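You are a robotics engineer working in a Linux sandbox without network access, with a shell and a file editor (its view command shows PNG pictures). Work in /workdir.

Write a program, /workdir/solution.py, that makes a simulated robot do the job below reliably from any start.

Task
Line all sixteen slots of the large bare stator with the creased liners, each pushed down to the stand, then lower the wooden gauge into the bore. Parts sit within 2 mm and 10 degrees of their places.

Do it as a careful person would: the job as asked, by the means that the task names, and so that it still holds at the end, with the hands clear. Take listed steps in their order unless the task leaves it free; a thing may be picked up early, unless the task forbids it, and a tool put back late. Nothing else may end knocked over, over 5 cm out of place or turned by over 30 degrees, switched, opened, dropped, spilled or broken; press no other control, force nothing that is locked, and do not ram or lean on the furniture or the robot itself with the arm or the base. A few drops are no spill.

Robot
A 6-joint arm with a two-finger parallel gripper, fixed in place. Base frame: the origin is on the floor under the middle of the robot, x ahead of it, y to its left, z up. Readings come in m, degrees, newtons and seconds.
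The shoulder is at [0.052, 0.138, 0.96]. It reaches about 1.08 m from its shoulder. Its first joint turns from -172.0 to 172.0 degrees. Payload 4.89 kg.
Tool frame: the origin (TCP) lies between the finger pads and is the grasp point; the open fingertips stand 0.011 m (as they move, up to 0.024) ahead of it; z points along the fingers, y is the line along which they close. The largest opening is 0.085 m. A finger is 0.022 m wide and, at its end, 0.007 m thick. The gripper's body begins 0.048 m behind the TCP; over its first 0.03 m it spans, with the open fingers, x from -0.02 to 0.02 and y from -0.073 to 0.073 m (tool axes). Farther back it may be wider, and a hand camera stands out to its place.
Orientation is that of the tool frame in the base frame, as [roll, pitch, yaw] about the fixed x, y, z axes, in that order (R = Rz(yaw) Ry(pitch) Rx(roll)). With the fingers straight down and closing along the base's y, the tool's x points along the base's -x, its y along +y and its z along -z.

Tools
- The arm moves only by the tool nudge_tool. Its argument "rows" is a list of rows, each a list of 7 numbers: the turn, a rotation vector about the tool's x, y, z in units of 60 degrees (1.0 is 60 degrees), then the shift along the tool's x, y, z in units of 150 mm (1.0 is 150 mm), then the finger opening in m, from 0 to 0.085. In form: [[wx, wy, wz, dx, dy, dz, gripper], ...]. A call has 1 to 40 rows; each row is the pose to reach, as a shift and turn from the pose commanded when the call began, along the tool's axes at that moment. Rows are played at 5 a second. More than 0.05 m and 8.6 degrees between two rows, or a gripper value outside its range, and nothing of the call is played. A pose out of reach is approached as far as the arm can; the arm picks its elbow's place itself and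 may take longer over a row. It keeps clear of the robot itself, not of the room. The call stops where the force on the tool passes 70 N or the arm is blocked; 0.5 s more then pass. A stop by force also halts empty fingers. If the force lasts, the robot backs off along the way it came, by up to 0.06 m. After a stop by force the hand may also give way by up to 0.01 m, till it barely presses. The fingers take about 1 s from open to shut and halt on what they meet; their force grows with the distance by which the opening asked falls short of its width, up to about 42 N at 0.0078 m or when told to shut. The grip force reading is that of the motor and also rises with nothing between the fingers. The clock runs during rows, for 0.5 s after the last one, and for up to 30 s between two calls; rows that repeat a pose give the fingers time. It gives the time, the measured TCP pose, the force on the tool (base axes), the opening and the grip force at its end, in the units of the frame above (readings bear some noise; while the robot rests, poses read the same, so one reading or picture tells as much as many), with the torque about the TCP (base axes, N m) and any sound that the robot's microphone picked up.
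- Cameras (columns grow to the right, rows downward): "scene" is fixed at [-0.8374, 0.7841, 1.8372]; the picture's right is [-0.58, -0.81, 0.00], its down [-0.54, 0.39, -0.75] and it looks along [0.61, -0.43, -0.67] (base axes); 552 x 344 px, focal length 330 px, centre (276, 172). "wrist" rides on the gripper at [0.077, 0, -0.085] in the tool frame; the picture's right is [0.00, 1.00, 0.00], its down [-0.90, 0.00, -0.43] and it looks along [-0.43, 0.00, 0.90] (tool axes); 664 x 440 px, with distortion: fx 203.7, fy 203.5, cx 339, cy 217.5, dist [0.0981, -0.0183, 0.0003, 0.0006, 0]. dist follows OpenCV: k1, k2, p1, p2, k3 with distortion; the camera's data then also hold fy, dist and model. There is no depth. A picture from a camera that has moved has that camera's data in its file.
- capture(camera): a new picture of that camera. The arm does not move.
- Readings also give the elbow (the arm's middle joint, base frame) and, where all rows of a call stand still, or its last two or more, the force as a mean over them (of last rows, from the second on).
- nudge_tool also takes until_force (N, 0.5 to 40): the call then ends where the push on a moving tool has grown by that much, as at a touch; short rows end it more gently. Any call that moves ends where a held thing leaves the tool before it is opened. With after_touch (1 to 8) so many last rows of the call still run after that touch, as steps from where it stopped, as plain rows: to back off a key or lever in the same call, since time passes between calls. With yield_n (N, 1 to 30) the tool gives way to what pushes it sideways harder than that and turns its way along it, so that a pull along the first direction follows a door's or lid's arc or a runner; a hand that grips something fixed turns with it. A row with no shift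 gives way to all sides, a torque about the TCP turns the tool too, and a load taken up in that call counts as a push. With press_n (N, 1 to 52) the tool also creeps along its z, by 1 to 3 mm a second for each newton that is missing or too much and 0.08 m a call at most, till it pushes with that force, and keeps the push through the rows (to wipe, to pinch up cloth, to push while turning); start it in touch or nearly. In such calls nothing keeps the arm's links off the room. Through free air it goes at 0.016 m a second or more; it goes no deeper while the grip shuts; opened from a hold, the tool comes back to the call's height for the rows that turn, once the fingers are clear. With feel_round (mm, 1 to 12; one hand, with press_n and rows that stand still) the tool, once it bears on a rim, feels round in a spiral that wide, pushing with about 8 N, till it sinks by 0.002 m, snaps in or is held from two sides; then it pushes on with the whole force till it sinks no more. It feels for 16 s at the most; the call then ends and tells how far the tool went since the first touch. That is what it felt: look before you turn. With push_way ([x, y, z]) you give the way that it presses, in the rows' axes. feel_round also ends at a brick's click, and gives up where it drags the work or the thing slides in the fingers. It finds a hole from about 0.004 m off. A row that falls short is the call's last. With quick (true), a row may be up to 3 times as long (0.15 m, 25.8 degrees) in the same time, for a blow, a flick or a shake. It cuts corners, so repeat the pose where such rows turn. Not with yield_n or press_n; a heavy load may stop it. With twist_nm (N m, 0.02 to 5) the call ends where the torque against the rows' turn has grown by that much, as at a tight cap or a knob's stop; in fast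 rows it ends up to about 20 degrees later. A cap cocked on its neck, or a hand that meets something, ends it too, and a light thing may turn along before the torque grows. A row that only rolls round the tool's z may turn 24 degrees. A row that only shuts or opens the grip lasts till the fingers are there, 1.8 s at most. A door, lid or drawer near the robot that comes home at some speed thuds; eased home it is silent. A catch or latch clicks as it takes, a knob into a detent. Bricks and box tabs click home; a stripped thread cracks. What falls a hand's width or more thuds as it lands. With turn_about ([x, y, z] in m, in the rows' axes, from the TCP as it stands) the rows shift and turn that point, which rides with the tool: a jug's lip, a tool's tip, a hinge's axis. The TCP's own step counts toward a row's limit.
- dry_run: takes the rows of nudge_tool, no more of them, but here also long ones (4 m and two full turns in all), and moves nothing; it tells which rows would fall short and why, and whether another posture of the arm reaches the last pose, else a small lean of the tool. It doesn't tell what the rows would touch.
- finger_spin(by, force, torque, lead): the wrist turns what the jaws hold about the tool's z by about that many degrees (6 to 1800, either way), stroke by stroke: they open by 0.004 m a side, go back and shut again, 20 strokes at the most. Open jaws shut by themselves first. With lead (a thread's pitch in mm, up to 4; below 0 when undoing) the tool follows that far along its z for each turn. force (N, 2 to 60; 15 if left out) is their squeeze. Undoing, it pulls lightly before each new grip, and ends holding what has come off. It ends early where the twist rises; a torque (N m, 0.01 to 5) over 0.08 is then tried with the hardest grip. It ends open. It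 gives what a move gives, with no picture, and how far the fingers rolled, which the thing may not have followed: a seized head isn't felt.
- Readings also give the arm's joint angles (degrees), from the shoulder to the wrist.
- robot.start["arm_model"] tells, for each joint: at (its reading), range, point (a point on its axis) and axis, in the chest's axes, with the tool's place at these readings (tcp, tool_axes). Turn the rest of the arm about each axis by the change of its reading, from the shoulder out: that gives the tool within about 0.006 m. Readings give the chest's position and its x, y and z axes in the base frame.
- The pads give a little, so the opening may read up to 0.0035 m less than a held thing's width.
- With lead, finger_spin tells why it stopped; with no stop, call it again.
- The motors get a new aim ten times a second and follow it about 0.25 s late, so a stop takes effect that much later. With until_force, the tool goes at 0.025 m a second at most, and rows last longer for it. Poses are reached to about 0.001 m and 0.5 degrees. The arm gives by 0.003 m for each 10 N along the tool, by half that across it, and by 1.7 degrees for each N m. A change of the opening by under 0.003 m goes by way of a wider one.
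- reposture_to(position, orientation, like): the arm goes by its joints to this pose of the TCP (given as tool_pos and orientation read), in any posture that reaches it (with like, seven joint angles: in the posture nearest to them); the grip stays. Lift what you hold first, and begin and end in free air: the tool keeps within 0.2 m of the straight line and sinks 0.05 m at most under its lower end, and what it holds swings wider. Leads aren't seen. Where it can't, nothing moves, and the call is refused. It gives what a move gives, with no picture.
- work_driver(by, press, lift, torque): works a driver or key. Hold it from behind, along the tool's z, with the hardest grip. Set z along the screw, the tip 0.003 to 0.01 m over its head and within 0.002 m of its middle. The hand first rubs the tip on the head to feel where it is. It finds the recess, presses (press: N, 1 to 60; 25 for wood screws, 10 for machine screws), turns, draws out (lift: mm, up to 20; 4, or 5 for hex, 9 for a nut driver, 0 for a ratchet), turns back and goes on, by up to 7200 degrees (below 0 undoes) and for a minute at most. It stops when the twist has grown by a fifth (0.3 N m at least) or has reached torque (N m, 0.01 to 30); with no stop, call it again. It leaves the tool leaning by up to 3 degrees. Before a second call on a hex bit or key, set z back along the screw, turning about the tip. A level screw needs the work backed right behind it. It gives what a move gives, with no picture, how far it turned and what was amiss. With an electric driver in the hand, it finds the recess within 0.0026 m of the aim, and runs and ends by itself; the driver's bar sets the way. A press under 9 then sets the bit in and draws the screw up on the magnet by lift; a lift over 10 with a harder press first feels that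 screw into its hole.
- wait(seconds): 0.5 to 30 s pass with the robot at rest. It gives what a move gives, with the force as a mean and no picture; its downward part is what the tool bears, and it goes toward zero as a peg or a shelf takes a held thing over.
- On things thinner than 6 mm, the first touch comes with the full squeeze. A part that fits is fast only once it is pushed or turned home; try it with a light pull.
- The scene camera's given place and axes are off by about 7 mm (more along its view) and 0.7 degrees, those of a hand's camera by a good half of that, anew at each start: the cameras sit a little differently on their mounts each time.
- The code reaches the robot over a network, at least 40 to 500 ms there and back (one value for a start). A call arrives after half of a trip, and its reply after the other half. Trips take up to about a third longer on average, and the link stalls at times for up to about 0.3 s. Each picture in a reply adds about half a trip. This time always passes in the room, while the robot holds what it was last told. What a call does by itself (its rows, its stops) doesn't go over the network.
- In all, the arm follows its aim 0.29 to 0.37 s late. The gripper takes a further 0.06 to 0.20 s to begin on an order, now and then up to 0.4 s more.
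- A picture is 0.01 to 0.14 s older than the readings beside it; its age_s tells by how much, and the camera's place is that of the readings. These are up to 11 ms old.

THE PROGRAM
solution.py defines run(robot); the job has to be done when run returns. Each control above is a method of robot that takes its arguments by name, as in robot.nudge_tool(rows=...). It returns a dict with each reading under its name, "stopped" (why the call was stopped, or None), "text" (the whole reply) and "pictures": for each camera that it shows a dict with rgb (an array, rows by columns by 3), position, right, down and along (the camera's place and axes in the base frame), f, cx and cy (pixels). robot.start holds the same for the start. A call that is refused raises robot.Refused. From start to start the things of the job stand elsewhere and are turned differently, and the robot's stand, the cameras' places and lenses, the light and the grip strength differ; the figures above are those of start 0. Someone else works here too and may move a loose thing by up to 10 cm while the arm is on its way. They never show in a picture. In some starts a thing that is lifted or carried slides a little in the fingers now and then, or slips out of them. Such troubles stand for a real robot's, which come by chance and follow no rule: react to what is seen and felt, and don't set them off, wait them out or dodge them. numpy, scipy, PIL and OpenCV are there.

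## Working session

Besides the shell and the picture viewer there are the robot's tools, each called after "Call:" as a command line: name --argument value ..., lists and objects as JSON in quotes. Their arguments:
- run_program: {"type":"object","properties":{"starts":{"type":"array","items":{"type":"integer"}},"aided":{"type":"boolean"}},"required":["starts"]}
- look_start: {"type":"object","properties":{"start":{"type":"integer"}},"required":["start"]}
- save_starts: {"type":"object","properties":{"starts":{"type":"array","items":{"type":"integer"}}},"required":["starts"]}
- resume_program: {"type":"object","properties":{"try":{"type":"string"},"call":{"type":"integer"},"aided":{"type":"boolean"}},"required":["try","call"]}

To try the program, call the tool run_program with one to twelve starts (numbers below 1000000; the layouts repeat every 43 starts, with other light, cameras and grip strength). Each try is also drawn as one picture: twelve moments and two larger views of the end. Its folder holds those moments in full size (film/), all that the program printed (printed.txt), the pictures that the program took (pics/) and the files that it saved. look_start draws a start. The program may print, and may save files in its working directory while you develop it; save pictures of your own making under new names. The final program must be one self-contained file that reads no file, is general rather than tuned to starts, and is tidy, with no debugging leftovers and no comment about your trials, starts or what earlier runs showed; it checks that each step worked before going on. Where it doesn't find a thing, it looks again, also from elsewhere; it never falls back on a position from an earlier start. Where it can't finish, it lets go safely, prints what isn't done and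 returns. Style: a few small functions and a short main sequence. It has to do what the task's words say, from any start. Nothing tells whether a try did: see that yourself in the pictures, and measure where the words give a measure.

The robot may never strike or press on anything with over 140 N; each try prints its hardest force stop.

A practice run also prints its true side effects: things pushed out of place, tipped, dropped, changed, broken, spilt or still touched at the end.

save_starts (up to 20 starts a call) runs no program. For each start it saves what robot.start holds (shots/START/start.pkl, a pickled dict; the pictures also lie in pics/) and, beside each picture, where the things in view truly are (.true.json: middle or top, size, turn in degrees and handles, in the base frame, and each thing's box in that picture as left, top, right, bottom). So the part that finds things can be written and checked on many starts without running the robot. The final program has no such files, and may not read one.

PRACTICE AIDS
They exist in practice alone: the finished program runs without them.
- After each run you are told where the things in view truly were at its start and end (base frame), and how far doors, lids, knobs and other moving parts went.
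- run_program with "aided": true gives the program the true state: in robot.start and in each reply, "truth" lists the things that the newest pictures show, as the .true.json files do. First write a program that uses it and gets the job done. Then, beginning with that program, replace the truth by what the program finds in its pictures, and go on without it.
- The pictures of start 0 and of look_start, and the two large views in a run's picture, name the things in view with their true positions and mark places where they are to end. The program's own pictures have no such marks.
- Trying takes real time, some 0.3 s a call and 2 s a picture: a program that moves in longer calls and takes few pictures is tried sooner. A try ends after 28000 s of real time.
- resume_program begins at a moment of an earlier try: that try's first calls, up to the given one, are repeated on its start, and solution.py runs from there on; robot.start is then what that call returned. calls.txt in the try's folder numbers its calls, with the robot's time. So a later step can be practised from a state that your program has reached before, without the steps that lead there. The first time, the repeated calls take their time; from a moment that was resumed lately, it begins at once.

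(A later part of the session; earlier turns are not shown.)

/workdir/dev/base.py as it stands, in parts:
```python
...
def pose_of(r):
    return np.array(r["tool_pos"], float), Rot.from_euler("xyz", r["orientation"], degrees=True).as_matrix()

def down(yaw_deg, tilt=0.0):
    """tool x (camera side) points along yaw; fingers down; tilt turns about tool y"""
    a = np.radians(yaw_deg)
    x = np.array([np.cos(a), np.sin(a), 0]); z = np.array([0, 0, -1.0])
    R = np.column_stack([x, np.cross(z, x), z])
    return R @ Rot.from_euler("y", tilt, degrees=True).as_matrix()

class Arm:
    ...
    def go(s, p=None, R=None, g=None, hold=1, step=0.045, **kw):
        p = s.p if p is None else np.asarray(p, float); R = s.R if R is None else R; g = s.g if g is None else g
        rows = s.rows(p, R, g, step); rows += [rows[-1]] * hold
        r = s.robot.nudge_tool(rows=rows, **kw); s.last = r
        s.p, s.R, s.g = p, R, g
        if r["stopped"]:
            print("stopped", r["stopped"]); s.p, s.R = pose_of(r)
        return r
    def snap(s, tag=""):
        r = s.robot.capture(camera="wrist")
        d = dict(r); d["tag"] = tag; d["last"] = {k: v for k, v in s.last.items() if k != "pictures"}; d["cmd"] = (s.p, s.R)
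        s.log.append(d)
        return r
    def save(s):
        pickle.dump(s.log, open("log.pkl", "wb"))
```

View /workdir/runs/005_start0/film.png

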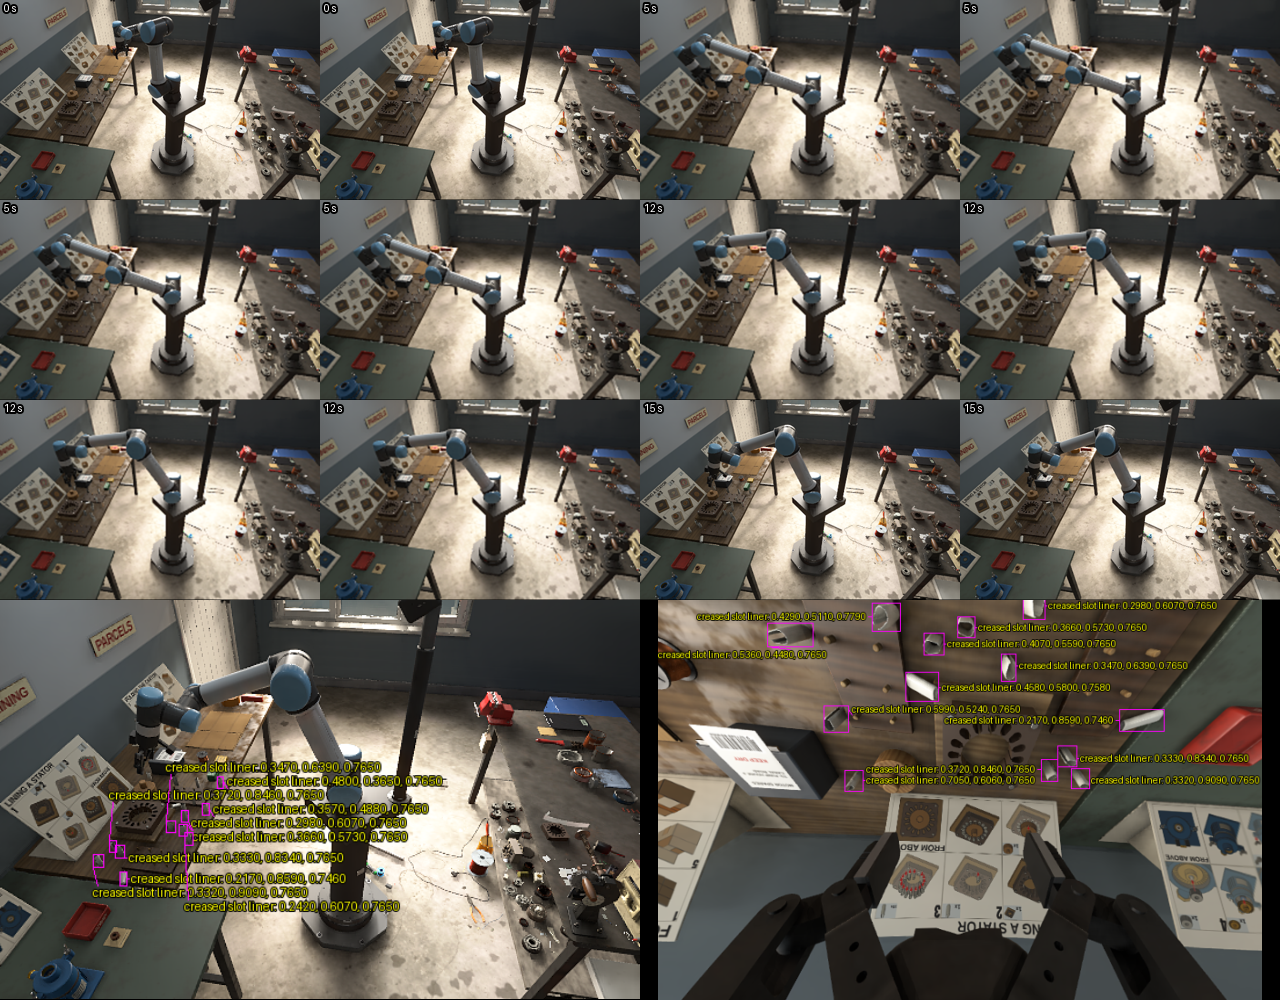

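```bash
cd /workdir; python3 -c "
import cv2,numpy as np
for n in ['002','007','009','013']:
    i=cv2.imread('runs/005_start0/pics/%s_wrist.png'%n)
    cv2.imwrite('/tmp/%s.png'%n,cv2.resize(i,None,fx=2.4,fy=2.4,interpolation=cv2.INTER_CUBIC))
"
```

```text
(no output)
```

View /tmp/002.png

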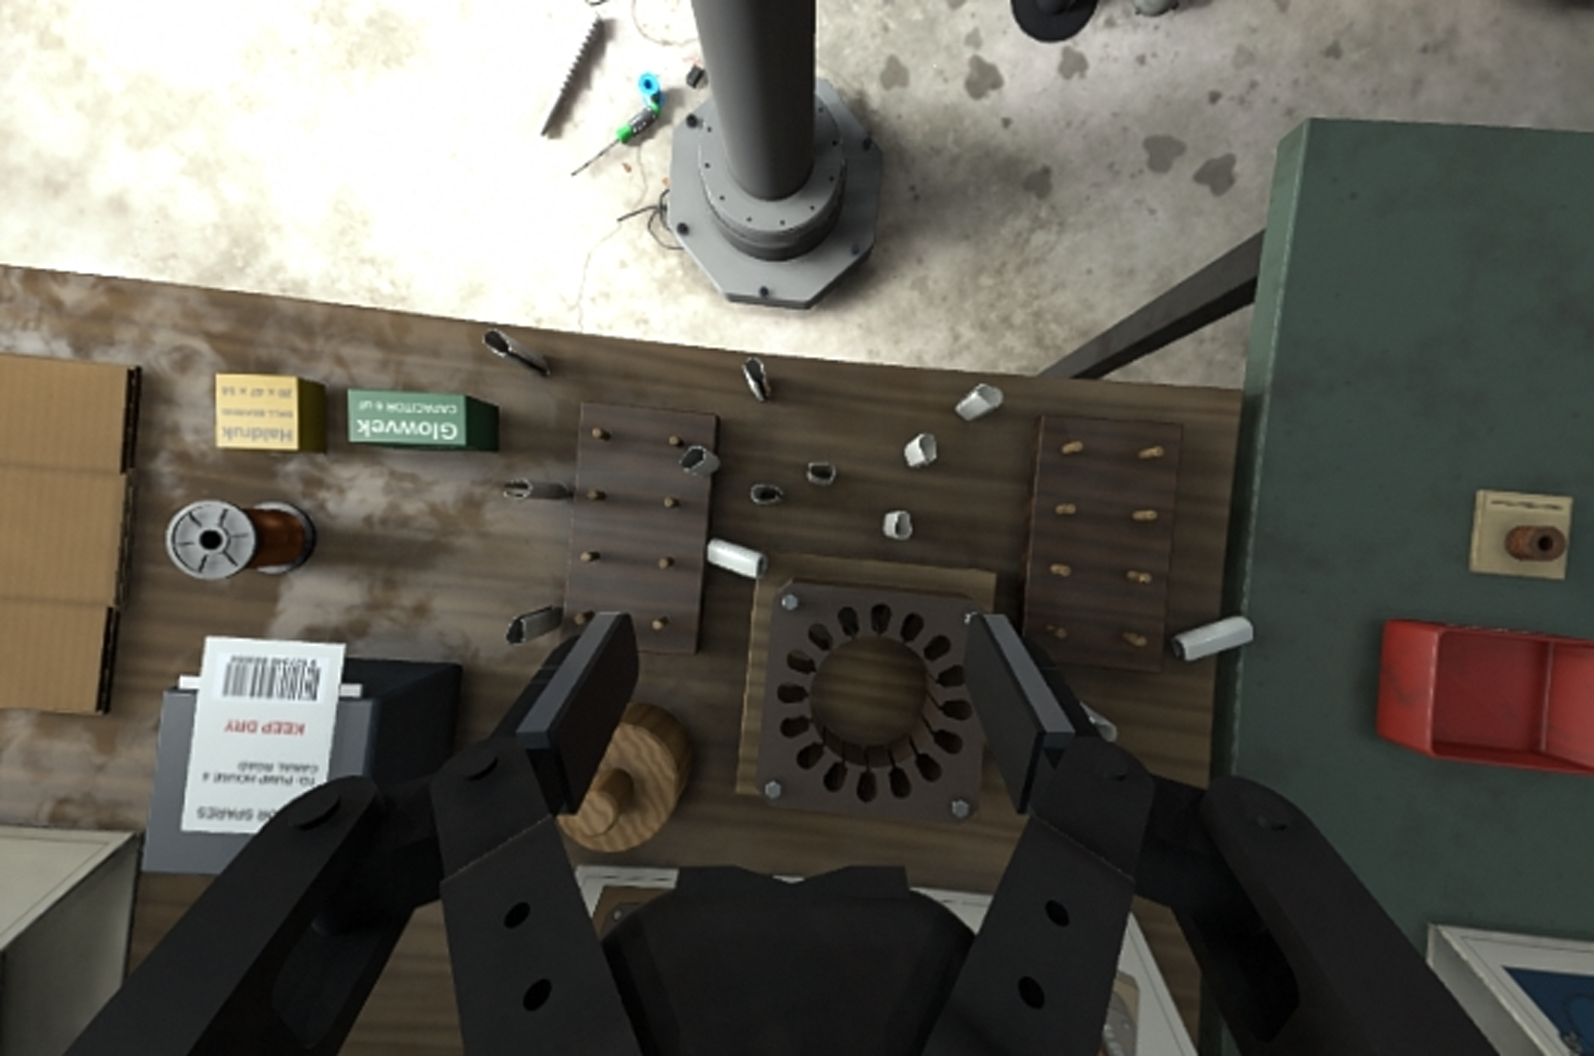

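View /tmp/009.png

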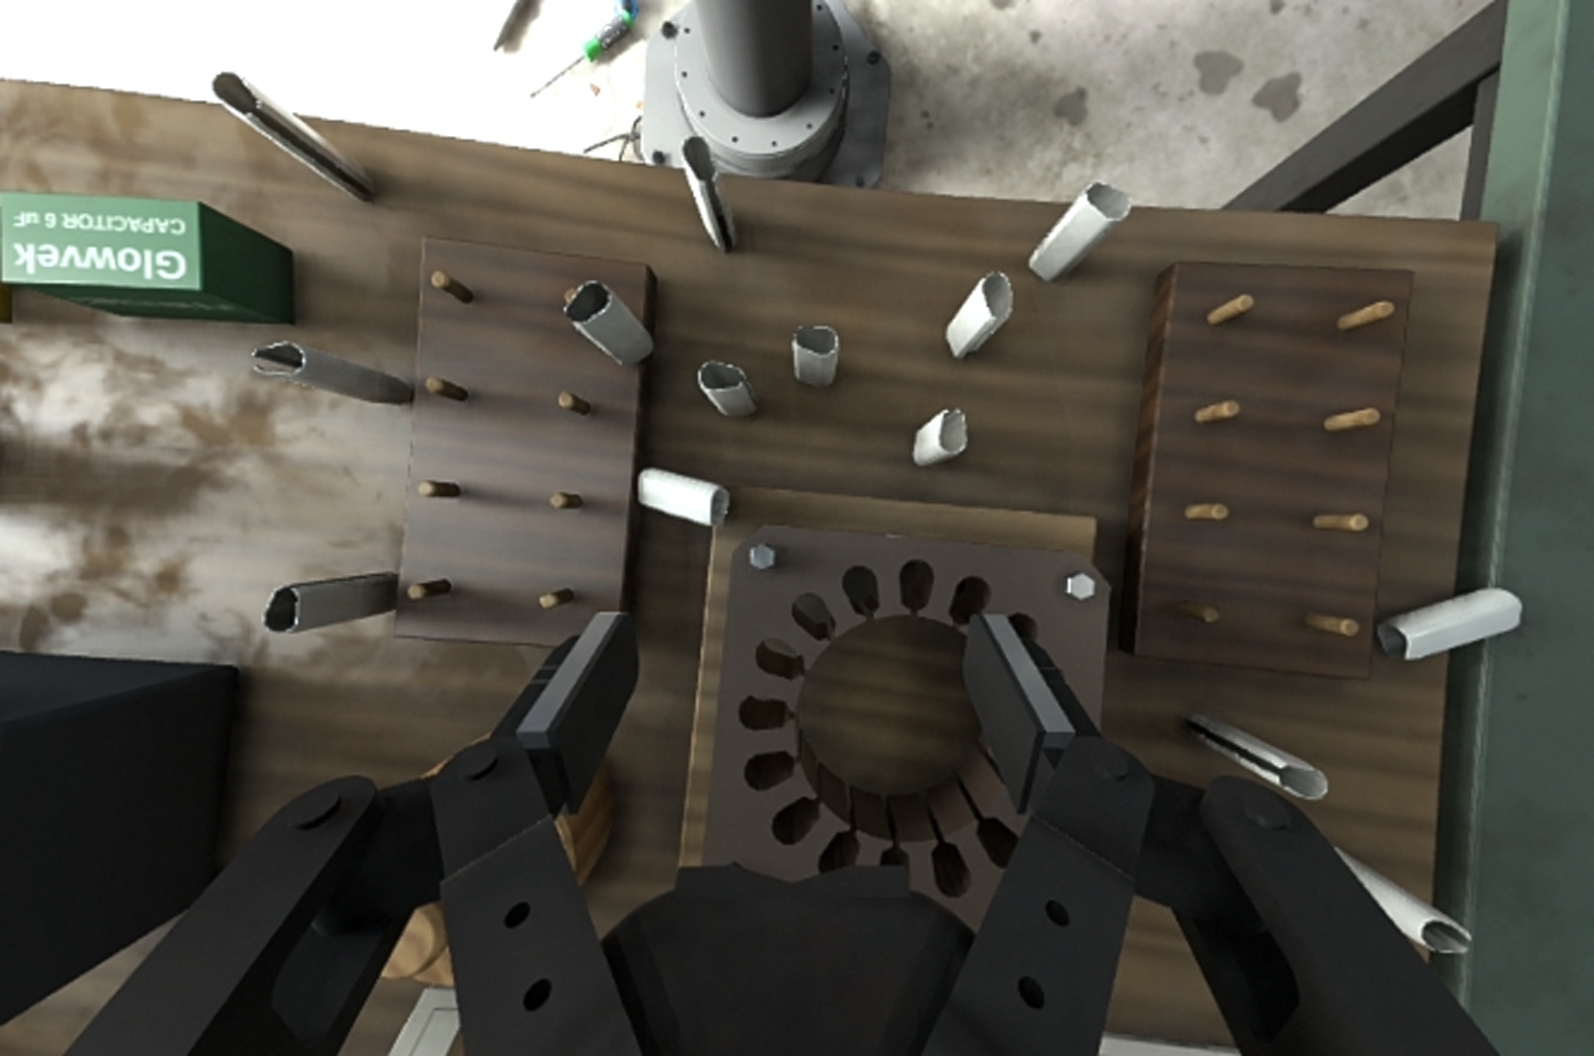

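```bash
cd /workdir; cat > dev/kin.py <<'EOF'
import numpy as np, pickle
from scipy.spatial.transform import Rotation as Rot
# UR-type analytic IK, elbow up, wrist as in the start posture
def ik(p, R):
    base = np.array([0.06, 0, 0.96])
    w = np.asarray(p) - 0.242 * R[:, 2] - base
    r = np.hypot(w[0], w[1])
    q1 = np.arctan2(w[1], w[0]) - np.arcsin(0.134 / r)
    e = np.array([np.cos(q1), np.sin(q1), 0]); n = np.array([-np.sin(q1), np.cos(q1), 0])
    u = np.cross(R[:, 2], n); u /= np.linalg.norm(u)
    c = w - 0.1 * u
    x, z = c @ e, c[2]
    d = np.hypot(x, z)
    q6 = np.degrees(np.arccos(R[:, 2] @ n))
    y = np.cross(R[:, 2], -u)
    q7 = np.degrees(np.arctan2(R[:, 0] @ y, R[:, 0] @ -u))
    return np.degrees(q1), d, q6, q7
if __name__ == "__main__":
    for s in range(0, 6):
        st = pickle.load(open('/workdir/shots/%d/start.pkl' % s, 'rb'))
        R = Rot.from_euler('xyz', st['orientation'], degrees=True).as_matrix()
        print(ik(st['tool_pos'], R), st['joint angles'], st['arm_model']['point'][0], st['arm_model']['range'])
    for p, o, j in [([0.4415, 0.6547, 1.002], [179.9, -25.3, -130.1], [49.6, 67.6, 0.0, 1.1, 43.5, 90.1, -0.3]), ([0.4209, 0.6344, 1.0215], [-180.0, 20.3, -130.1], [49.8, 23.8, 0.0, 86.4, 130.5, 90.0, -0.1])]:
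        print(ik(p, Rot.from_euler('xyz', o, degrees=True).as_matrix()), j)
EOF
python3 dev/kin.py
python3 - <<'EOF'
import json,numpy as np,pickle
for s in range(45):
    d=json.load(open('/workdir/shots/%d/pics/000_scene.true.json'%s))
    P=np.array([t['centre'] for t in d['things'] if 'slot liner' in t['name']])
    r=np.hypot(P[:,0]-0.06,P[:,1]); az=np.degrees(np.arctan2(P[:,1],P[:,0]-0.06))
    D=np.linalg.norm(P[:,None,:2]-P[None,:,:2],axis=2)+np.eye(len(P))
    st=pickle.load(open('/workdir/shots/%d/start.pkl'%s,'rb'))
    sc=st['pictures']['scene']; w=st['pictures']['wrist']
    print(s,'r %.2f..%.2f az %.0f..%.0f'%(r.min(),r.max(),az.min(),az.max()),'n>0.92',(r>0.92).sum(),'mind %.3f'%D.min(), sc['position'], sc['f'], w['f'],w['cx'],w['cy'],w['dist'][:2], st['arm_model']['point'][0])
EOF
```

```text
(np.float64(3.407069890288604), np.float64(0.5061923191978422), np.float64(90.00000000000001), np.float64(3.407069890288597)) [3.4, 7.0, 0.0, 103.5, 110.5, 90.0, 3.4] [0.06, 0.0, 0.0] [[-170.0, 170.0], [-95.0, 112.0], [0.0, 0.0], [2.0, 164.0], [-66.0, 273.0], [-170.0, 170.0], [-175.0, 175.0]]
(np.float64(44.468679007918155), np.float64(0.5016707097898274), np.float64(89.92994809230534), np.float64(44.46863538216952)) [44.5, 1.8, 0.0, 104.3, 106.0, 90.0, 44.5] [0.06, 0.0, 0.0] [[-170.0, 170.0], [-95.0, 112.0], [0.0, 0.0], [2.0, 164.0], [-66.0, 273.0], [-170.0, 170.0], [-175.0, 175.0]]
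(np.float64(65.33702321755872), np.float64(0.572121647766921), np.float64(90.00000000000001), np.float64(65.33702321755874)) [65.3, 15.5, 0.0, 91.2, 106.7, 90.0, 65.3] [0.06, 0.0, 0.0] [[-170.0, 170.0], [-95.0, 112.0], [0.0, 0.0], [2.0, 164.0], [-66.0, 273.0], [-170.0, 170.0], [-175.0, 175.0]]
(np.float64(86.24678820393734), np.float64(0.5865634829059418), np.float64(90.0), np.float64(86.24678820393733)) [86.2, 17.2, 0.0, 88.3, 105.6, 90.0, 86.2] [0.06, 0.0, 0.0] [[-170.0, 170.0], [-95.0, 112.0], [0.0, 0.0], [2.0, 164.0], [-66.0, 273.0], [-170.0, 170.0], [-175.0, 175.0]]
(np.float64(36.19261172197566), np.float64(0.5065556348983133), np.float64(90.0), np.float64(36.192611721975666)) [36.2, 7.3, 0.0, 103.5, 110.7, 90.0, 36.2] [0.06, 0.0, 0.0] [[-170.0, 170.0], [-95.0, 112.0], [0.0, 0.0], [2.0, 164.0], [-66.0, 273.0], [-170.0, 170.0], [-175.0, 175.0]]
(np.float64(81.09237387726395), np.float64(0.5168705692779666), np.float64(90.0), np.float64(81.09237387726397)) [81.1, -3.7, 0.0, 101.6, 98.0, 90.0, 81.1] [0.06, 0.0, 0.0] [[-170.0, 170.0], [-95.0, 112.0], [0.0, 0.0], [2.0, 164.0], [-66.0, 273.0], [-170.0, 170.0], [-175.0, 175.0]]
(np.float64(49.59435826907655), np.float64(0.8172881426141742), np.float64(90.03061905370288), np.float64(-0.2763251554818494)) [49.6, 67.6, 0.0, 1.1, 43.5, 90.1, -0.3]
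(np.float64(49.77086264612084), np.float64(0.5963718440413329), np.float64(89.95519768135601), np.float64(-0.12111651993361713)) [49.8, 23.8, 0.0, 86.4, 130.5, 90.0, -0.1]
0 r 0.56..0.95 az 41..80 n>0.92 1 mind 0.041 [-0.8374  0.7841  1.8372] 329.7 203.7 339.0 217.5 [ 0.0981 -0.0183] [0.06, 0.0, 0.0]
1 r 0.61..0.99 az 40..81 n>0.92 2 mind 0.045 [-0.6514  0.9582  1.9051] 345.6 203.7 339.0 217.5 [ 0.0981 -0.0183] [0.06, 0.0, 0.0]
2 r 0.54..0.98 az 45..82 n>0.92 3 mind 0.041 [-1.0809  1.1885  1.9794] 433.5 203.7 339.0 217.5 [ 0.0981 -0.0183] [0.06, 0.0, 0.0]
3 r 0.44..0.85 az 35..82 n>0.92 0 mind 0.037 [ 0.1815 -0.6657  2.0703] 368.1 203.7 339.0 217.5 [ 0.0981 -0.0183] [0.06, 0.0, 0.0]
4 r 0.60..0.96 az 40..78 n>0.92 3 mind 0.041 [-0.9672  0.2555  1.9437] 373.1 203.7 339.0 217.5 [ 0.0981 -0.0183] [0.06, 0.0, 0.0]
5 r 0.45..0.85 az 37..89 n>0.92 0 mind 0.033 [ 0.453  -0.8191  1.835 ] 333.5 203.7 339.0 217.5 [ 0.0981 -0.0183] [0.06, 0.0, 0.0]
6 r 0.49..0.88 az 44..91 n>0.92 0 mind 0.057 [-1.4529  0.3894  2.0344] 453.9 203.7 339.0 217.5 [ 0.0981 -0.0183] [0.06, 0.0, 0.0]
7 r 0.52..0.86 az 40..91 n>0.92 0 mind 0.038 [ 0.4598 -0.6203  1.9347] 326.0 203.7 339.0 217.5 [ 0.0981 -0.0183] [0.06, 0.0, 0.0]
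8 r 0.51..0.94 az 44..89 n>0.92 1 mind 0.037 [-0.0743 -1.3451  1.8064] 431.0 203.7 339.0 217.5 [ 0.0981 -0.0183] [0.06, 0.0, 0.0]
9 r 0.54..0.89 az 43..87 n>0.92 0 mind 0.035 [-0.5868  1.1585  1.7104] 342.1 203.7 339.0 217.5 [ 0.0981 -0.0183] [0.06, 0.0, 0.0]
10 r 0.54..0.92 az 37..82 n>0.92 1 mind 0.033 [-0.7993  0.4433  2.0407] 348.6 203.7 339.0 217.5 [ 0.0981 -0.0183] [0.06, 0.0, 0.0]
11 r 0.57..0.95 az 46..79 n>0.92 1 mind 0.037 [-0.7748  0.8231  1.9457] 346.5 203.7 339.0 217.5 [ 0.0981 -0.0183] [0.06, 0.0, 0.0]
12 r 0.52..0.94 az 49..90 n>0.92 2 mind 0.040 [ 0.7482 -0.5056  1.6828] 313.8 203.7 339.0 217.5 [ 0.0981 -0.0183] [0.06, 0.0, 0.0]
13 r 0.53..0.91 az -10..39 n>0.92 0 mind 0.036 [-0.0409  1.0481  2.0008] 346.6 203.7 339.0 217.5 [ 0.0981 -0.0183] [0.06, 0.0, 0.0]
14 r 0.56..0.93 az 40..83 n>0.92 1 mind 0.031 [-1.0462  0.6167  1.8259] 357.8 203.7 339.0 217.5 [ 0.0981 -0.0183] [0.06, 0.0, 0.0]
15 r 0.57..0.94 az 51..92 n>0.92 2 mind 0.031 [-1.1666  0.352   1.8656] 353.0 203.7 339.0 217.5 [ 0.0981 -0.0183] [0.06, 0.0, 0.0]
16 r 0.57..0.87 az 39..78 n>0.92 0 mind 0.044 [ 0.0821 -1.0122  1.6771] 332.0 203.7 339.0 217.5 [ 0.0981 -0.0183] [0.06, 0.0, 0.0]
17 r 0.45..0.87 az -37..12 n>0.92 0 mind 0.039 [ 0.2086 -1.1038  1.8722] 307.9 203.7 339.0 217.5 [ 0.0981 -0.0183] [0.06, 0.0, 0.0]
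18 r 0.52..0.91 az 45..91 n>0.92 0 mind 0.032 [-0.7428  0.8832  1.9665] 348.3 203.7 339.0 217.5 [ 0.0981 -0.0183] [0.06, 0.0, 0.0]
19 r 0.53..0.94 az -5..43 n>0.92 1 mind 0.034 [0.1293 1.1333 1.9104] 329.6 203.7 339.0 217.5 [ 0.0981 -0.0183] [0.06, 0.0, 0.0]
20 r 0.50..0.85 az 39..86 n>0.92 0 mind 0.034 [-0.8135  0.6558  1.9779] 346.4 203.7 339.0 217.5 [ 0.0981 -0.0183] [0.06, 0.0, 0.0]
21 r 0.56..0.97 az 46..88 n>0.92 1 mind 0.021 [-0.7456  1.0619  1.8562] 360.1 203.7 339.0 217.5 [ 0.0981 -0.0183] [0.06, 0.0, 0.0]
22 r 0.47..0.84 az 42..88 n>0.92 0 mind 0.033 [ 0.3541 -0.7564  1.9   ] 334.6 203.7 339.0 217.5 [ 0.0981 -0.0183] [0.06, 0.0, 0.0]
23 r 0.50..0.91 az 37..78 n>0.92 0 mind 0.038 [ 1.2977 -0.3093  2.0304] 345.5 203.7 339.0 217.5 [ 0.0981 -0.0183] [0.06, 0.0, 0.0]
24 r 0.55..0.94 az -43..5 n>0.92 1 mind 0.040 [-0.0529  0.7934  1.8706] 351.8 203.7 339.0 217.5 [ 0.0981 -0.0183] [0.06, 0.0, 0.0]
25 r 0.50..0.83 az 35..86 n>0.92 0 mind 0.039 [-1.5662  0.5407  1.7432] 445.0 203.7 339.0 217.5 [ 0.0981 -0.0183] [0.06, 0.0, 0.0]
26 r 0.39..0.77 az 43..91 n>0.92 0 mind 0.028 [-0.7337  0.7497  1.9847] 344.7 203.7 339.0 217.5 [ 0.0981 -0.0183] [0.06, 0.0, 0.0]
27 r 0.40..0.81 az 42..96 n>0.92 0 mind 0.059 [-1.0361  0.9742  1.6007] 335.3 203.7 339.0 217.5 [ 0.0981 -0.0183] [0.06, 0.0, 0.0]
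28 r 0.45..0.88 az 52..90 n>0.92 0 mind 0.045 [-1.2658  0.1393  1.7032] 360.1 203.7 339.0 217.5 [ 0.0981 -0.0183] [0.06, 0.0, 0.0]
29 r 0.61..0.97 az 42..79 n>0.92 3 mind 0.053 [ 0.7335 -0.4335  1.8962] 324.8 203.7 339.0 217.5 [ 0.0981 -0.0183] [0.06, 0.0, 0.0]
30 r 0.47..0.92 az 59..94 n>0.92 0 mind 0.041 [-1.1683  0.8694  1.6848] 331.2 203.7 339.0 217.5 [ 0.0981 -0.0183] [0.06, 0.0, 0.0]
31 r 0.55..0.98 az 44..86 n>0.92 1 mind 0.040 [-0.5199  1.0301  1.9663] 351.9 203.7 339.0 217.5 [ 0.0981 -0.0183] [0.06, 0.0, 0.0]
32 r 0.48..0.70 az -70..-13 n>0.92 0 mind 0.040 [0.9571 1.0438 2.0386] 432.3 203.7 339.0 217.5 [ 0.0981 -0.0183] [0.06, 0.0, 0.0]
33 r 0.51..0.89 az 34..83 n>0.92 0 mind 0.039 [-0.9954  0.8027  1.71  ] 344.7 203.7 339.0 217.5 [ 0.0981 -0.0183] [0.06, 0.0, 0.0]
34 r 0.46..0.89 az 50..98 n>0.92 0 mind 0.043 [-1.395   0.6223  2.1162] 437.8 203.7 339.0 217.5 [ 0.0981 -0.0183] [0.06, 0.0, 0.0]
35 r 0.57..0.87 az 36..80 n>0.92 0 mind 0.025 [-1.2848  0.1573  1.5893] 363.9 203.7 339.0 217.5 [ 0.0981 -0.0183] [0.06, 0.0, 0.0]
36 r 0.54..0.97 az 50..95 n>0.92 2 mind 0.046 [ 0.2965 -0.899   1.6172] 331.8 203.7 339.0 217.5 [ 0.0981 -0.0183] [0.06, 0.0, 0.0]
37 r 0.54..0.94 az 44..87 n>0.92 2 mind 0.046 [-0.7831  1.0258  1.8026] 343.9 203.7 339.0 217.5 [ 0.0981 -0.0183] [0.06, 0.0, 0.0]
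38 r 0.55..0.95 az 43..83 n>0.92 2 mind 0.031 [-0.6779  1.0907  1.7608] 345.9 203.7 339.0 217.5 [ 0.0981 -0.0183] [0.06, 0.0, 0.0]
39 r 0.57..0.94 az 48..86 n>0.92 3 mind 0.029 [ 0.2958 -0.7514  1.8291] 341.7 203.7 339.0 217.5 [ 0.0981 -0.0183] [0.06, 0.0, 0.0]
40 r 0.48..0.88 az 50..92 n>0.92 0 mind 0.036 [-1.1748  0.3891  1.9424] 358.6 203.7 339.0 217.5 [ 0.0981 -0.0183] [0.06, 0.0, 0.0]
41 r 0.55..0.98 az 47..85 n>0.92 3 mind 0.036 [-0.5662  1.0039  1.9842] 356.2 203.7 339.0 217.5 [ 0.0981 -0.0183] [0.06, 0.0, 0.0]
42 r 0.58..0.95 az 44..81 n>0.92 4 mind 0.039 [ 0.4526 -0.6039  1.8905] 326.4 203.7 339.0 217.5 [ 0.0981 -0.0183] [0.06, 0.0, 0.0]
43 r 0.56..0.95 az 41..80 n>0.92 1 mind 0.041 [ 0.637  -0.4228  1.9538] 324.8 203.7 339.0 217.5 [ 0.0981 -0.0183] [0.06, 0.0, 0.0]
44 r 0.61..0.93 az 40..81 n>0.92 1 mind 0.053 [ 0.6059 -0.5386  1.9219] 316.9 203.7 339.0 217.5 [ 0.0981 -0.0183] [0.06, 0.0, 0.0]
```

```bash
cd /workdir; cat > dev/topview.py <<'EOF'
import sys, pickle, json, numpy as np, cv2
def proj(c, P):
    d = np.asarray(P) - c['position']
    z = d @ c['along']; x = d @ c['right'] / z; y = d @ c['down'] / z
    if 'dist' in c:
        k1, k2, p1, p2, k3 = c['dist']; r2 = x*x+y*y; g = 1+k1*r2+k2*r2*r2
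        x, y = x*g+2*p1*x*y+p2*(r2+2*x*x), y*g+p1*(r2+2*y*y)+2*p2*x*y
    return np.stack([c['f']*x+c['cx'], c.get('fy', c['f'])*y+c['cy']], -1)
def ortho(c, x0, y0, n, res, z):
    X, Y = np.meshgrid(x0+np.arange(n)*res, y0+(n-1-np.arange(n))*res)
    uv = proj(c, np.stack([X, Y, X*0+z], -1)).astype(np.float32)
    return cv2.remap(c['rgb'], uv[..., 0], uv[..., 1], cv2.INTER_CUBIC)
if __name__ == '__main__':
    out = []
    for s in map(int, sys.argv[1:]):
        st = pickle.load(open('/workdir/shots/%d/start.pkl' % s, 'rb'))
        im = ortho(st['pictures']['scene'], -0.1, -0.9+0.0 if s in (32,) else 0.0, 550, 0.002, 0.78)
        out.append(im[..., ::-1])
    while len(out) % 3: out.append(out[0]*0)
    cv2.imwrite('/tmp/a.png', np.vstack([np.hstack(out[i:i+3]) for i in range(0, len(out), 3)]))
EOF
python3 dev/topview.py 26 27 0 1 29 43
```

```text
(no output)
```

View /tmp/a.png

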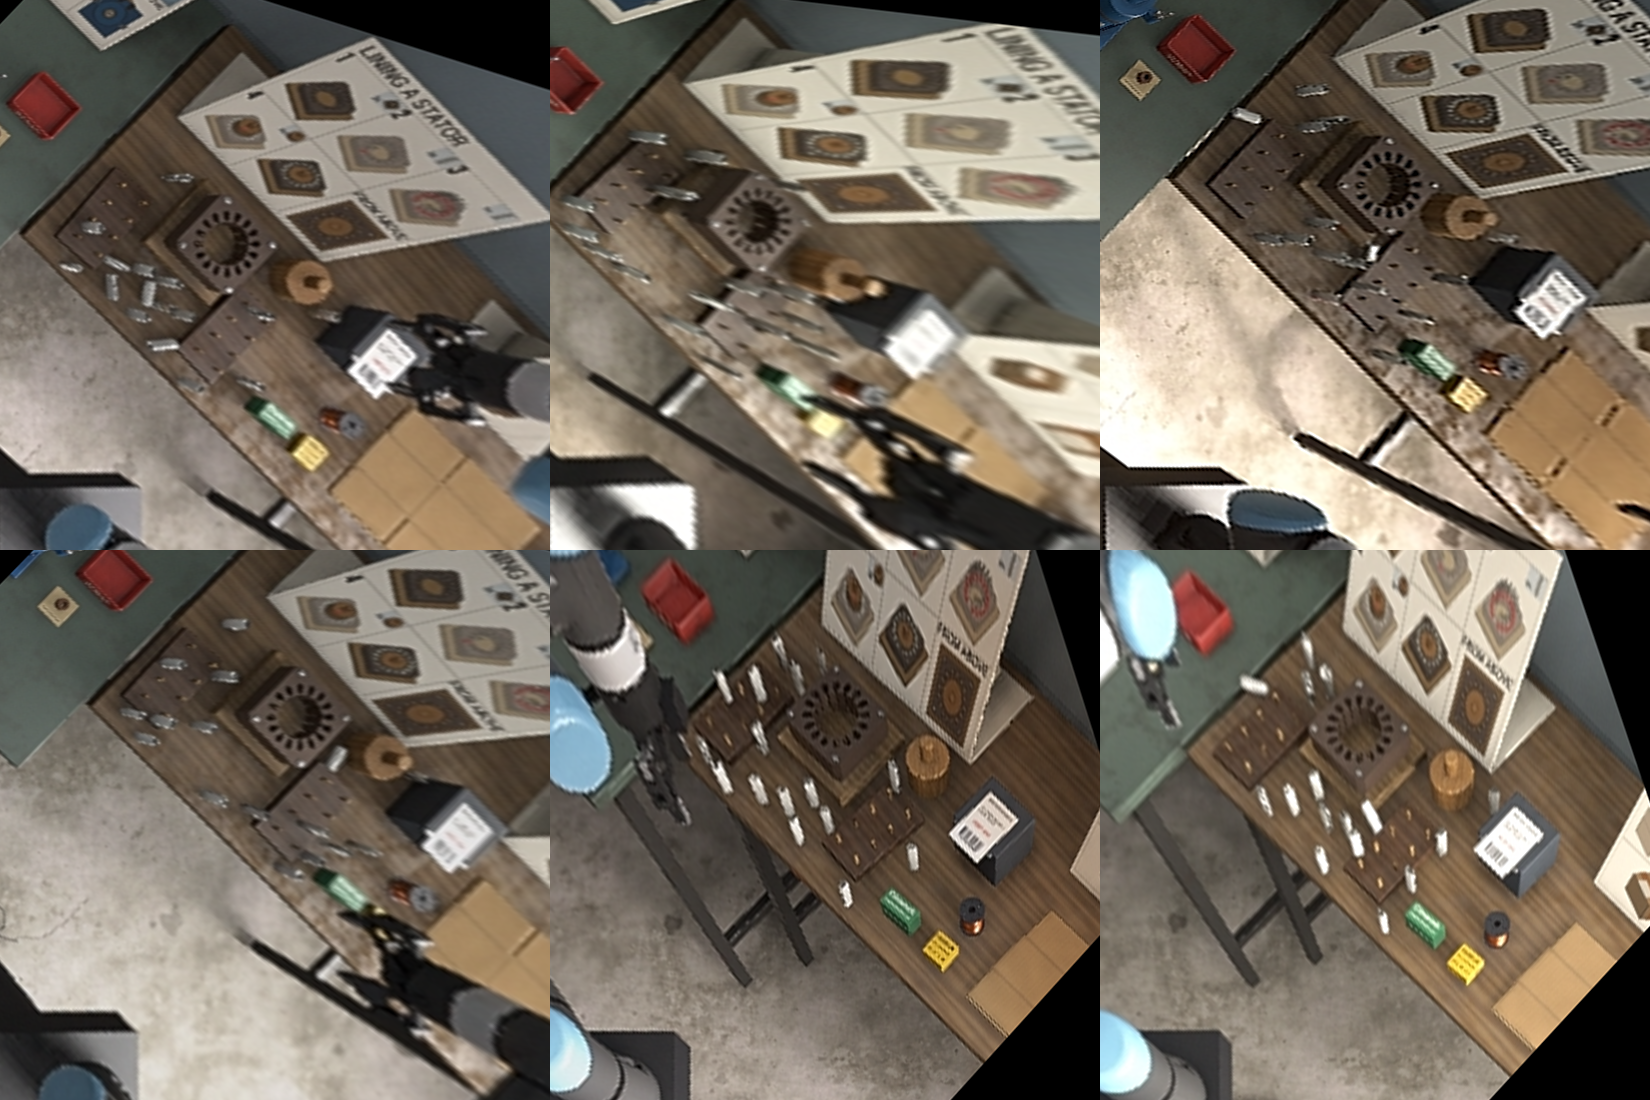

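```bash
cd /workdir; cat > dev/tri.py <<'EOF'
import pickle, numpy as np, cv2
def ray(c, uv):
    K = np.array([[c['f'],0,c['cx']],[0,c['fy'],c['cy']],[0,0,1]])
    xy = cv2.undistortPointsIter(np.array(uv,float).reshape(-1,1,2), K, np.array(c['dist']), None, None, (3,50,1e-9)).reshape(-1,2)
    d = xy[:,:1]*c['right']+xy[:,1:]*c['down']+c['along']
    return d/np.linalg.norm(d,axis=1,keepdims=True)
def tri(obs):
    A=np.zeros((3,3)); b=np.zeros(3)
    for c,uv in obs:
        d=ray(c,uv)[0]; M=np.eye(3)-np.outer(d,d); A+=M; b+=M@c['position']
    return np.linalg.solve(A,b)
if __name__=='__main__':
    L=pickle.load(open('runs/005_start0/log.pkl','rb'))
    C=[l['pictures']['wrist'] for l in L]
    print([c['position'] for c in C])
    f=lambda u,v:((u+.5)/2.4-.5,(v+.5)/2.4-.5)
    for a,b in [((790,602),(762,556)),((971,619),(1079,585)),((1042,416),(1176,263)),((995,573),(1095,519)),((1240,390),(1495,224))]:
        print(tri([(C[0],f(*a)),(C[3],f(*b))]))
EOF
python3 dev/tri.py
python3 - <<'EOF'
import json
for t in json.load(open('/workdir/shots/26/pics/000_scene.true.json'))['things']: print(t['centre'],t['yaw'],t['tilt'])
EOF
```

```text
[array([0.3976, 0.5945, 1.1296]), array([0.4195, 0.629 , 1.1117]), array([0.4202, 0.6286, 1.0317]), array([0.4198, 0.6299, 0.9905]), array([0.3553, 0.557 , 1.0742])]
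[0.44621368 0.62666477 0.78367101]
[0.35987059 0.70977523 0.80546636]
[0.21067807 0.64545901 0.74538791]
[0.31693882 0.71365778 0.7520978 ]
[0.08141036 0.72846371 0.73050796]
[0.248, 0.529, 0.765] 139.0 0
[0.235, 0.479, 0.765] -1.0 0
[0.15, 0.566, 0.75] 64.0 90
[0.22, 0.503, 0.746] 168.0 90
[0.083, 0.643, 0.779] 84.0 0
[0.275, 0.463, 0.765] -120.0 0
[0.047, 0.563, 0.765] -22.0 0
[0.267, 0.741, 0.765] -1.0 0
[0.198, 0.554, 0.765] -109.0 0
[0.291, 0.32, 0.765] -137.0 0
[0.421, 0.467, 0.779] -6.0 0
[0.247, 0.398, 0.749] 96.0 90
[0.183, 0.463, 0.765] -97.0 0
[0.412, 0.324, 0.765] -35.0 0
[0.564, 0.462, 0.765] -158.0 0
[0.142, 0.518, 0.75] -177.0 90
```

```bash
cd /workdir; cat dev/base.py > solution.py; cat >> solution.py <<'EOF'

CAM = np.array([0.077, 0, -0.085])
def run(robot):
    a = Arm(robot)
    def cam(c, yaw, tilt, tag):
        R = down(yaw, tilt)
        r = a.go(np.array(c) - R @ CAM, R)
        if "out of reach" in r["text"]:
            print(tag, r["text"]); a.p, a.R = pose_of(r)
        r = a.snap(tag); print(tag, a.last["tool_pos"], [(t["name"], t["centre"], t["size"], t["yaw"]) for t in r["truth"] if "slot liner" not in t["name"]])
    S = np.array([0.335, 0.60, 0])
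    u = np.array([np.cos(np.radians(45)), np.sin(np.radians(45)), 0]); z = np.array([0, 0, 1.0])
    cam(S - 0.15 * u + 1.08 * z, -135, 0, "over")
    cam(S - 0.06 * u + 1.05 * z, -135, -25, "board")
    cam(S - 0.05 * u + 1.02 * z, -135, -40, "board")
    cam(S - 0.0 * u + 1.02 * z, -135, 25.5, "stator")
    cam(S - 0.0 * u + 0.96 * z, -135, 25.5, "stator")
    cam(S + 0.01 * u + 0.935 * z, -135, 25.5, "stator")
    cam(S - 0.07 * u + 0.92 * z, -135, 0, "stator")
    cam(S - 0.17 * u + 0.92 * z, -135, 0, "liners")
    cam(np.array([0.24, 0.50, 0.93]), -135, 25.5, "liners")
    cam(np.array([0.412, 0.324, 0.95]), -135, 25.5, "liners")
    cam(np.array([0.412, 0.324, 0.88]), -135, 25.5, "liners")
    cam(np.array([0.412, 0.324, 0.88]) + 0.0 * u, -135, 0, "liners")
    a.go(a.p + 0.1 * z)
    cam(np.array([0.45, 0.50, 0.97]), -135, 10, "gauge")
    a.save()
EOF
```

```text
(no output)
```

Call:
run_program --starts '[26]' --aided true

```text
start 26: the program ran to its end; ended at 27 s after 27 calls; force stops 0; side effects: none; picture: runs/006_start26/film.png
truly, at the start (base frame, m): creased slot liner middle [0.248, 0.529, 0.765], turned 139.0 degrees; creased slot liner middle [0.235, 0.479, 0.765], turned -1.0 degrees; creased slot liner middle [0.15, 0.566, 0.75], turned 64.0 degrees; creased slot liner middle [0.22, 0.503, 0.746], turned 168.0 degrees; creased slot liner middle [0.083, 0.643, 0.779], turned 84.0 degrees; creased slot liner middle [0.275, 0.463, 0.765], turned -120.0 degrees; creased slot liner middle [0.047, 0.563, 0.765], turned -22.0 degrees; creased slot liner middle [0.267, 0.741, 0.765], turned -1.0 degrees; creased slot liner middle [0.198, 0.554, 0.765], turned -109.0 degrees; creased slot liner middle [0.291,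 0.32, 0.765], turned -137.0 degrees; creased slot liner middle [0.421, 0.467, 0.779], turned -6.0 degrees; creased slot liner middle [0.247, 0.398, 0.749], turned 96.0 degrees; creased slot liner middle [0.183, 0.463, 0.765], turned -97.0 degrees; creased slot liner middle [0.412, 0.324, 0.765], turned -35.0 degrees; creased slot liner middle [0.564, 0.462, 0.765], turned -158.0 degrees; creased slot liner middle [0.142, 0.518, 0.75], turned -177.0 degrees
truly, at the end (base frame, m): creased slot liner middle [0.248, 0.529, 0.765], turned 139.0 degrees; creased slot liner middle [0.15, 0.566, 0.75], turned 64.0 degrees; creased slot liner middle [0.22, 0.503, 0.746], turned 168.0 degrees; creased slot liner middle [0.083, 0.643, 0.779], turned 84.0 degrees; creased slot liner middle [0.275, 0.463, 0.765], turned -120.0 degrees; creased slot liner middle [0.047, 0.563, 0.765], turned -22.0 degrees; creased slot liner middle [0.267, 0.741, 0.765], turned -1.0 degrees; creased slot liner middle [0.198, 0.554, 0.765], turned -109.0 degrees; creased slot liner middle [0.291, 0.32, 0.765], turned -137.0 degrees; creased slot liner middle [0.421, 0.467, 0.779], turned -6.0 degrees; creased slot liner middle [0.247, 0.398, 0.749], turned 96.0 degrees; creased slot liner middle [0.183, 0.463, 0.765], turned -97.0 degrees; creased slot liner middle [0.564, 0.462, 0.765], turned -158.0 degrees; creased slot liner middle [0.142, 0.518, 0.75], turned -177.0 degrees; wooden bore gauge middle [0.516, 0.531, 0.777], turned -124.0 degrees; large bare stator middle [0.334, 0.61, 0.772], turned -45.0 degrees
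over [0.284, 0.5474, 0.9938] []
board [0.3678, 0.6339, 1.0068] [('wooden bore gauge', [0.516, 0.531, 0.777], [0.087, 0.087, 0.074], -124.0), ('large bare stator', [0.334, 0.61, 0.772], [0.184, 0.184, 0.065], -45.0)]
board [0.3795, 0.6461, 1.0049] [('wooden bore gauge', [0.516, 0.531, 0.777], [0.087, 0.087, 0.074], -124.0), ('large bare stator', [0.334, 0.61, 0.772], [0.184, 0.184, 0.065], -45.0), ('leaflet', [0.501, 0.785, 0.873], [0.42, 0.193, 0.265], -45.0)]
stator [0.3583, 0.6228, 0.9109] []
stator [0.3582, 0.6226, 0.8503] []
stator [0.3647, 0.6303, 0.8246] []
stator [0.341, 0.6045, 0.8339] [('wooden bore gauge', [0.516, 0.531, 0.777], [0.087, 0.087, 0.074], -124.0), ('large bare stator', [0.334, 0.61, 0.772], [0.184, 0.184, 0.065], -45.0)]
liners [0.2698, 0.5337, 0.8349] []
liners [0.2639, 0.5233, 0.8205] [('wooden bore gauge', [0.516, 0.531, 0.777], [0.087, 0.087, 0.074], -124.0)]
liners [0.4332, 0.3466, 0.8387] []
liners [0.4344, 0.3474, 0.7685] [('wooden bore gauge', [0.516, 0.531, 0.777], [0.087, 0.087, 0.074], -124.0)]
liners [0.466, 0.3784, 0.7955] [('wooden bore gauge', [0.516, 0.531, 0.777], [0.087, 0.087, 0.074], -124.0)]
gauge [0.4936, 0.5437, 0.8724] [('wooden bore gauge', [0.516, 0.531, 0.777], [0.087, 0.087, 0.074], -124.0), ('large bare stator', [0.334, 0.61, 0.772], [0.184, 0.184, 0.065], -45.0)]
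```

```bash
cd /workdir; cat > dev/show.py <<'EOF'
import sys, pickle, numpy as np, cv2
# show.py run idx[,idx..] scale [x0 y0 x1 y1] [gamma]
L = pickle.load(open(sys.argv[1] + '/log.pkl', 'rb'))
idx = [int(i) for i in sys.argv[2].split(',')]; k = float(sys.argv[3])
box = [int(v) for v in sys.argv[4:8]] if len(sys.argv) > 7 else [0, 0, 664, 440]
g = float(sys.argv[8]) if len(sys.argv) > 8 else 1
ims = [cv2.resize((255*(L[i]['pictures']['wrist']['rgb'][box[1]:box[3], box[0]:box[2], ::-1]/255.)**g).astype(np.uint8), None, fx=k, fy=k, interpolation=cv2.INTER_CUBIC) for i in idx]
n = max(1, int(1700 // ims[0].shape[1])); n = min(n, len(ims))
while len(ims) % n: ims.append(ims[0]*0)
import os
cv2.imwrite(os.environ.get('O','/tmp/a.png'), np.vstack([np.hstack(ims[i:i+n]) for i in range(0, len(ims), n)]))
EOF
O=/tmp/a.png python3 dev/show.py runs/006_start26 2 2.4; O=/tmp/b.png python3 dev/show.py runs/006_start26 5 2.4 0 0 664 440 0.7;  O=/tmp/c.png python3 dev/show.py runs/006_start26 7 2.4
```

```text
(no output)
```

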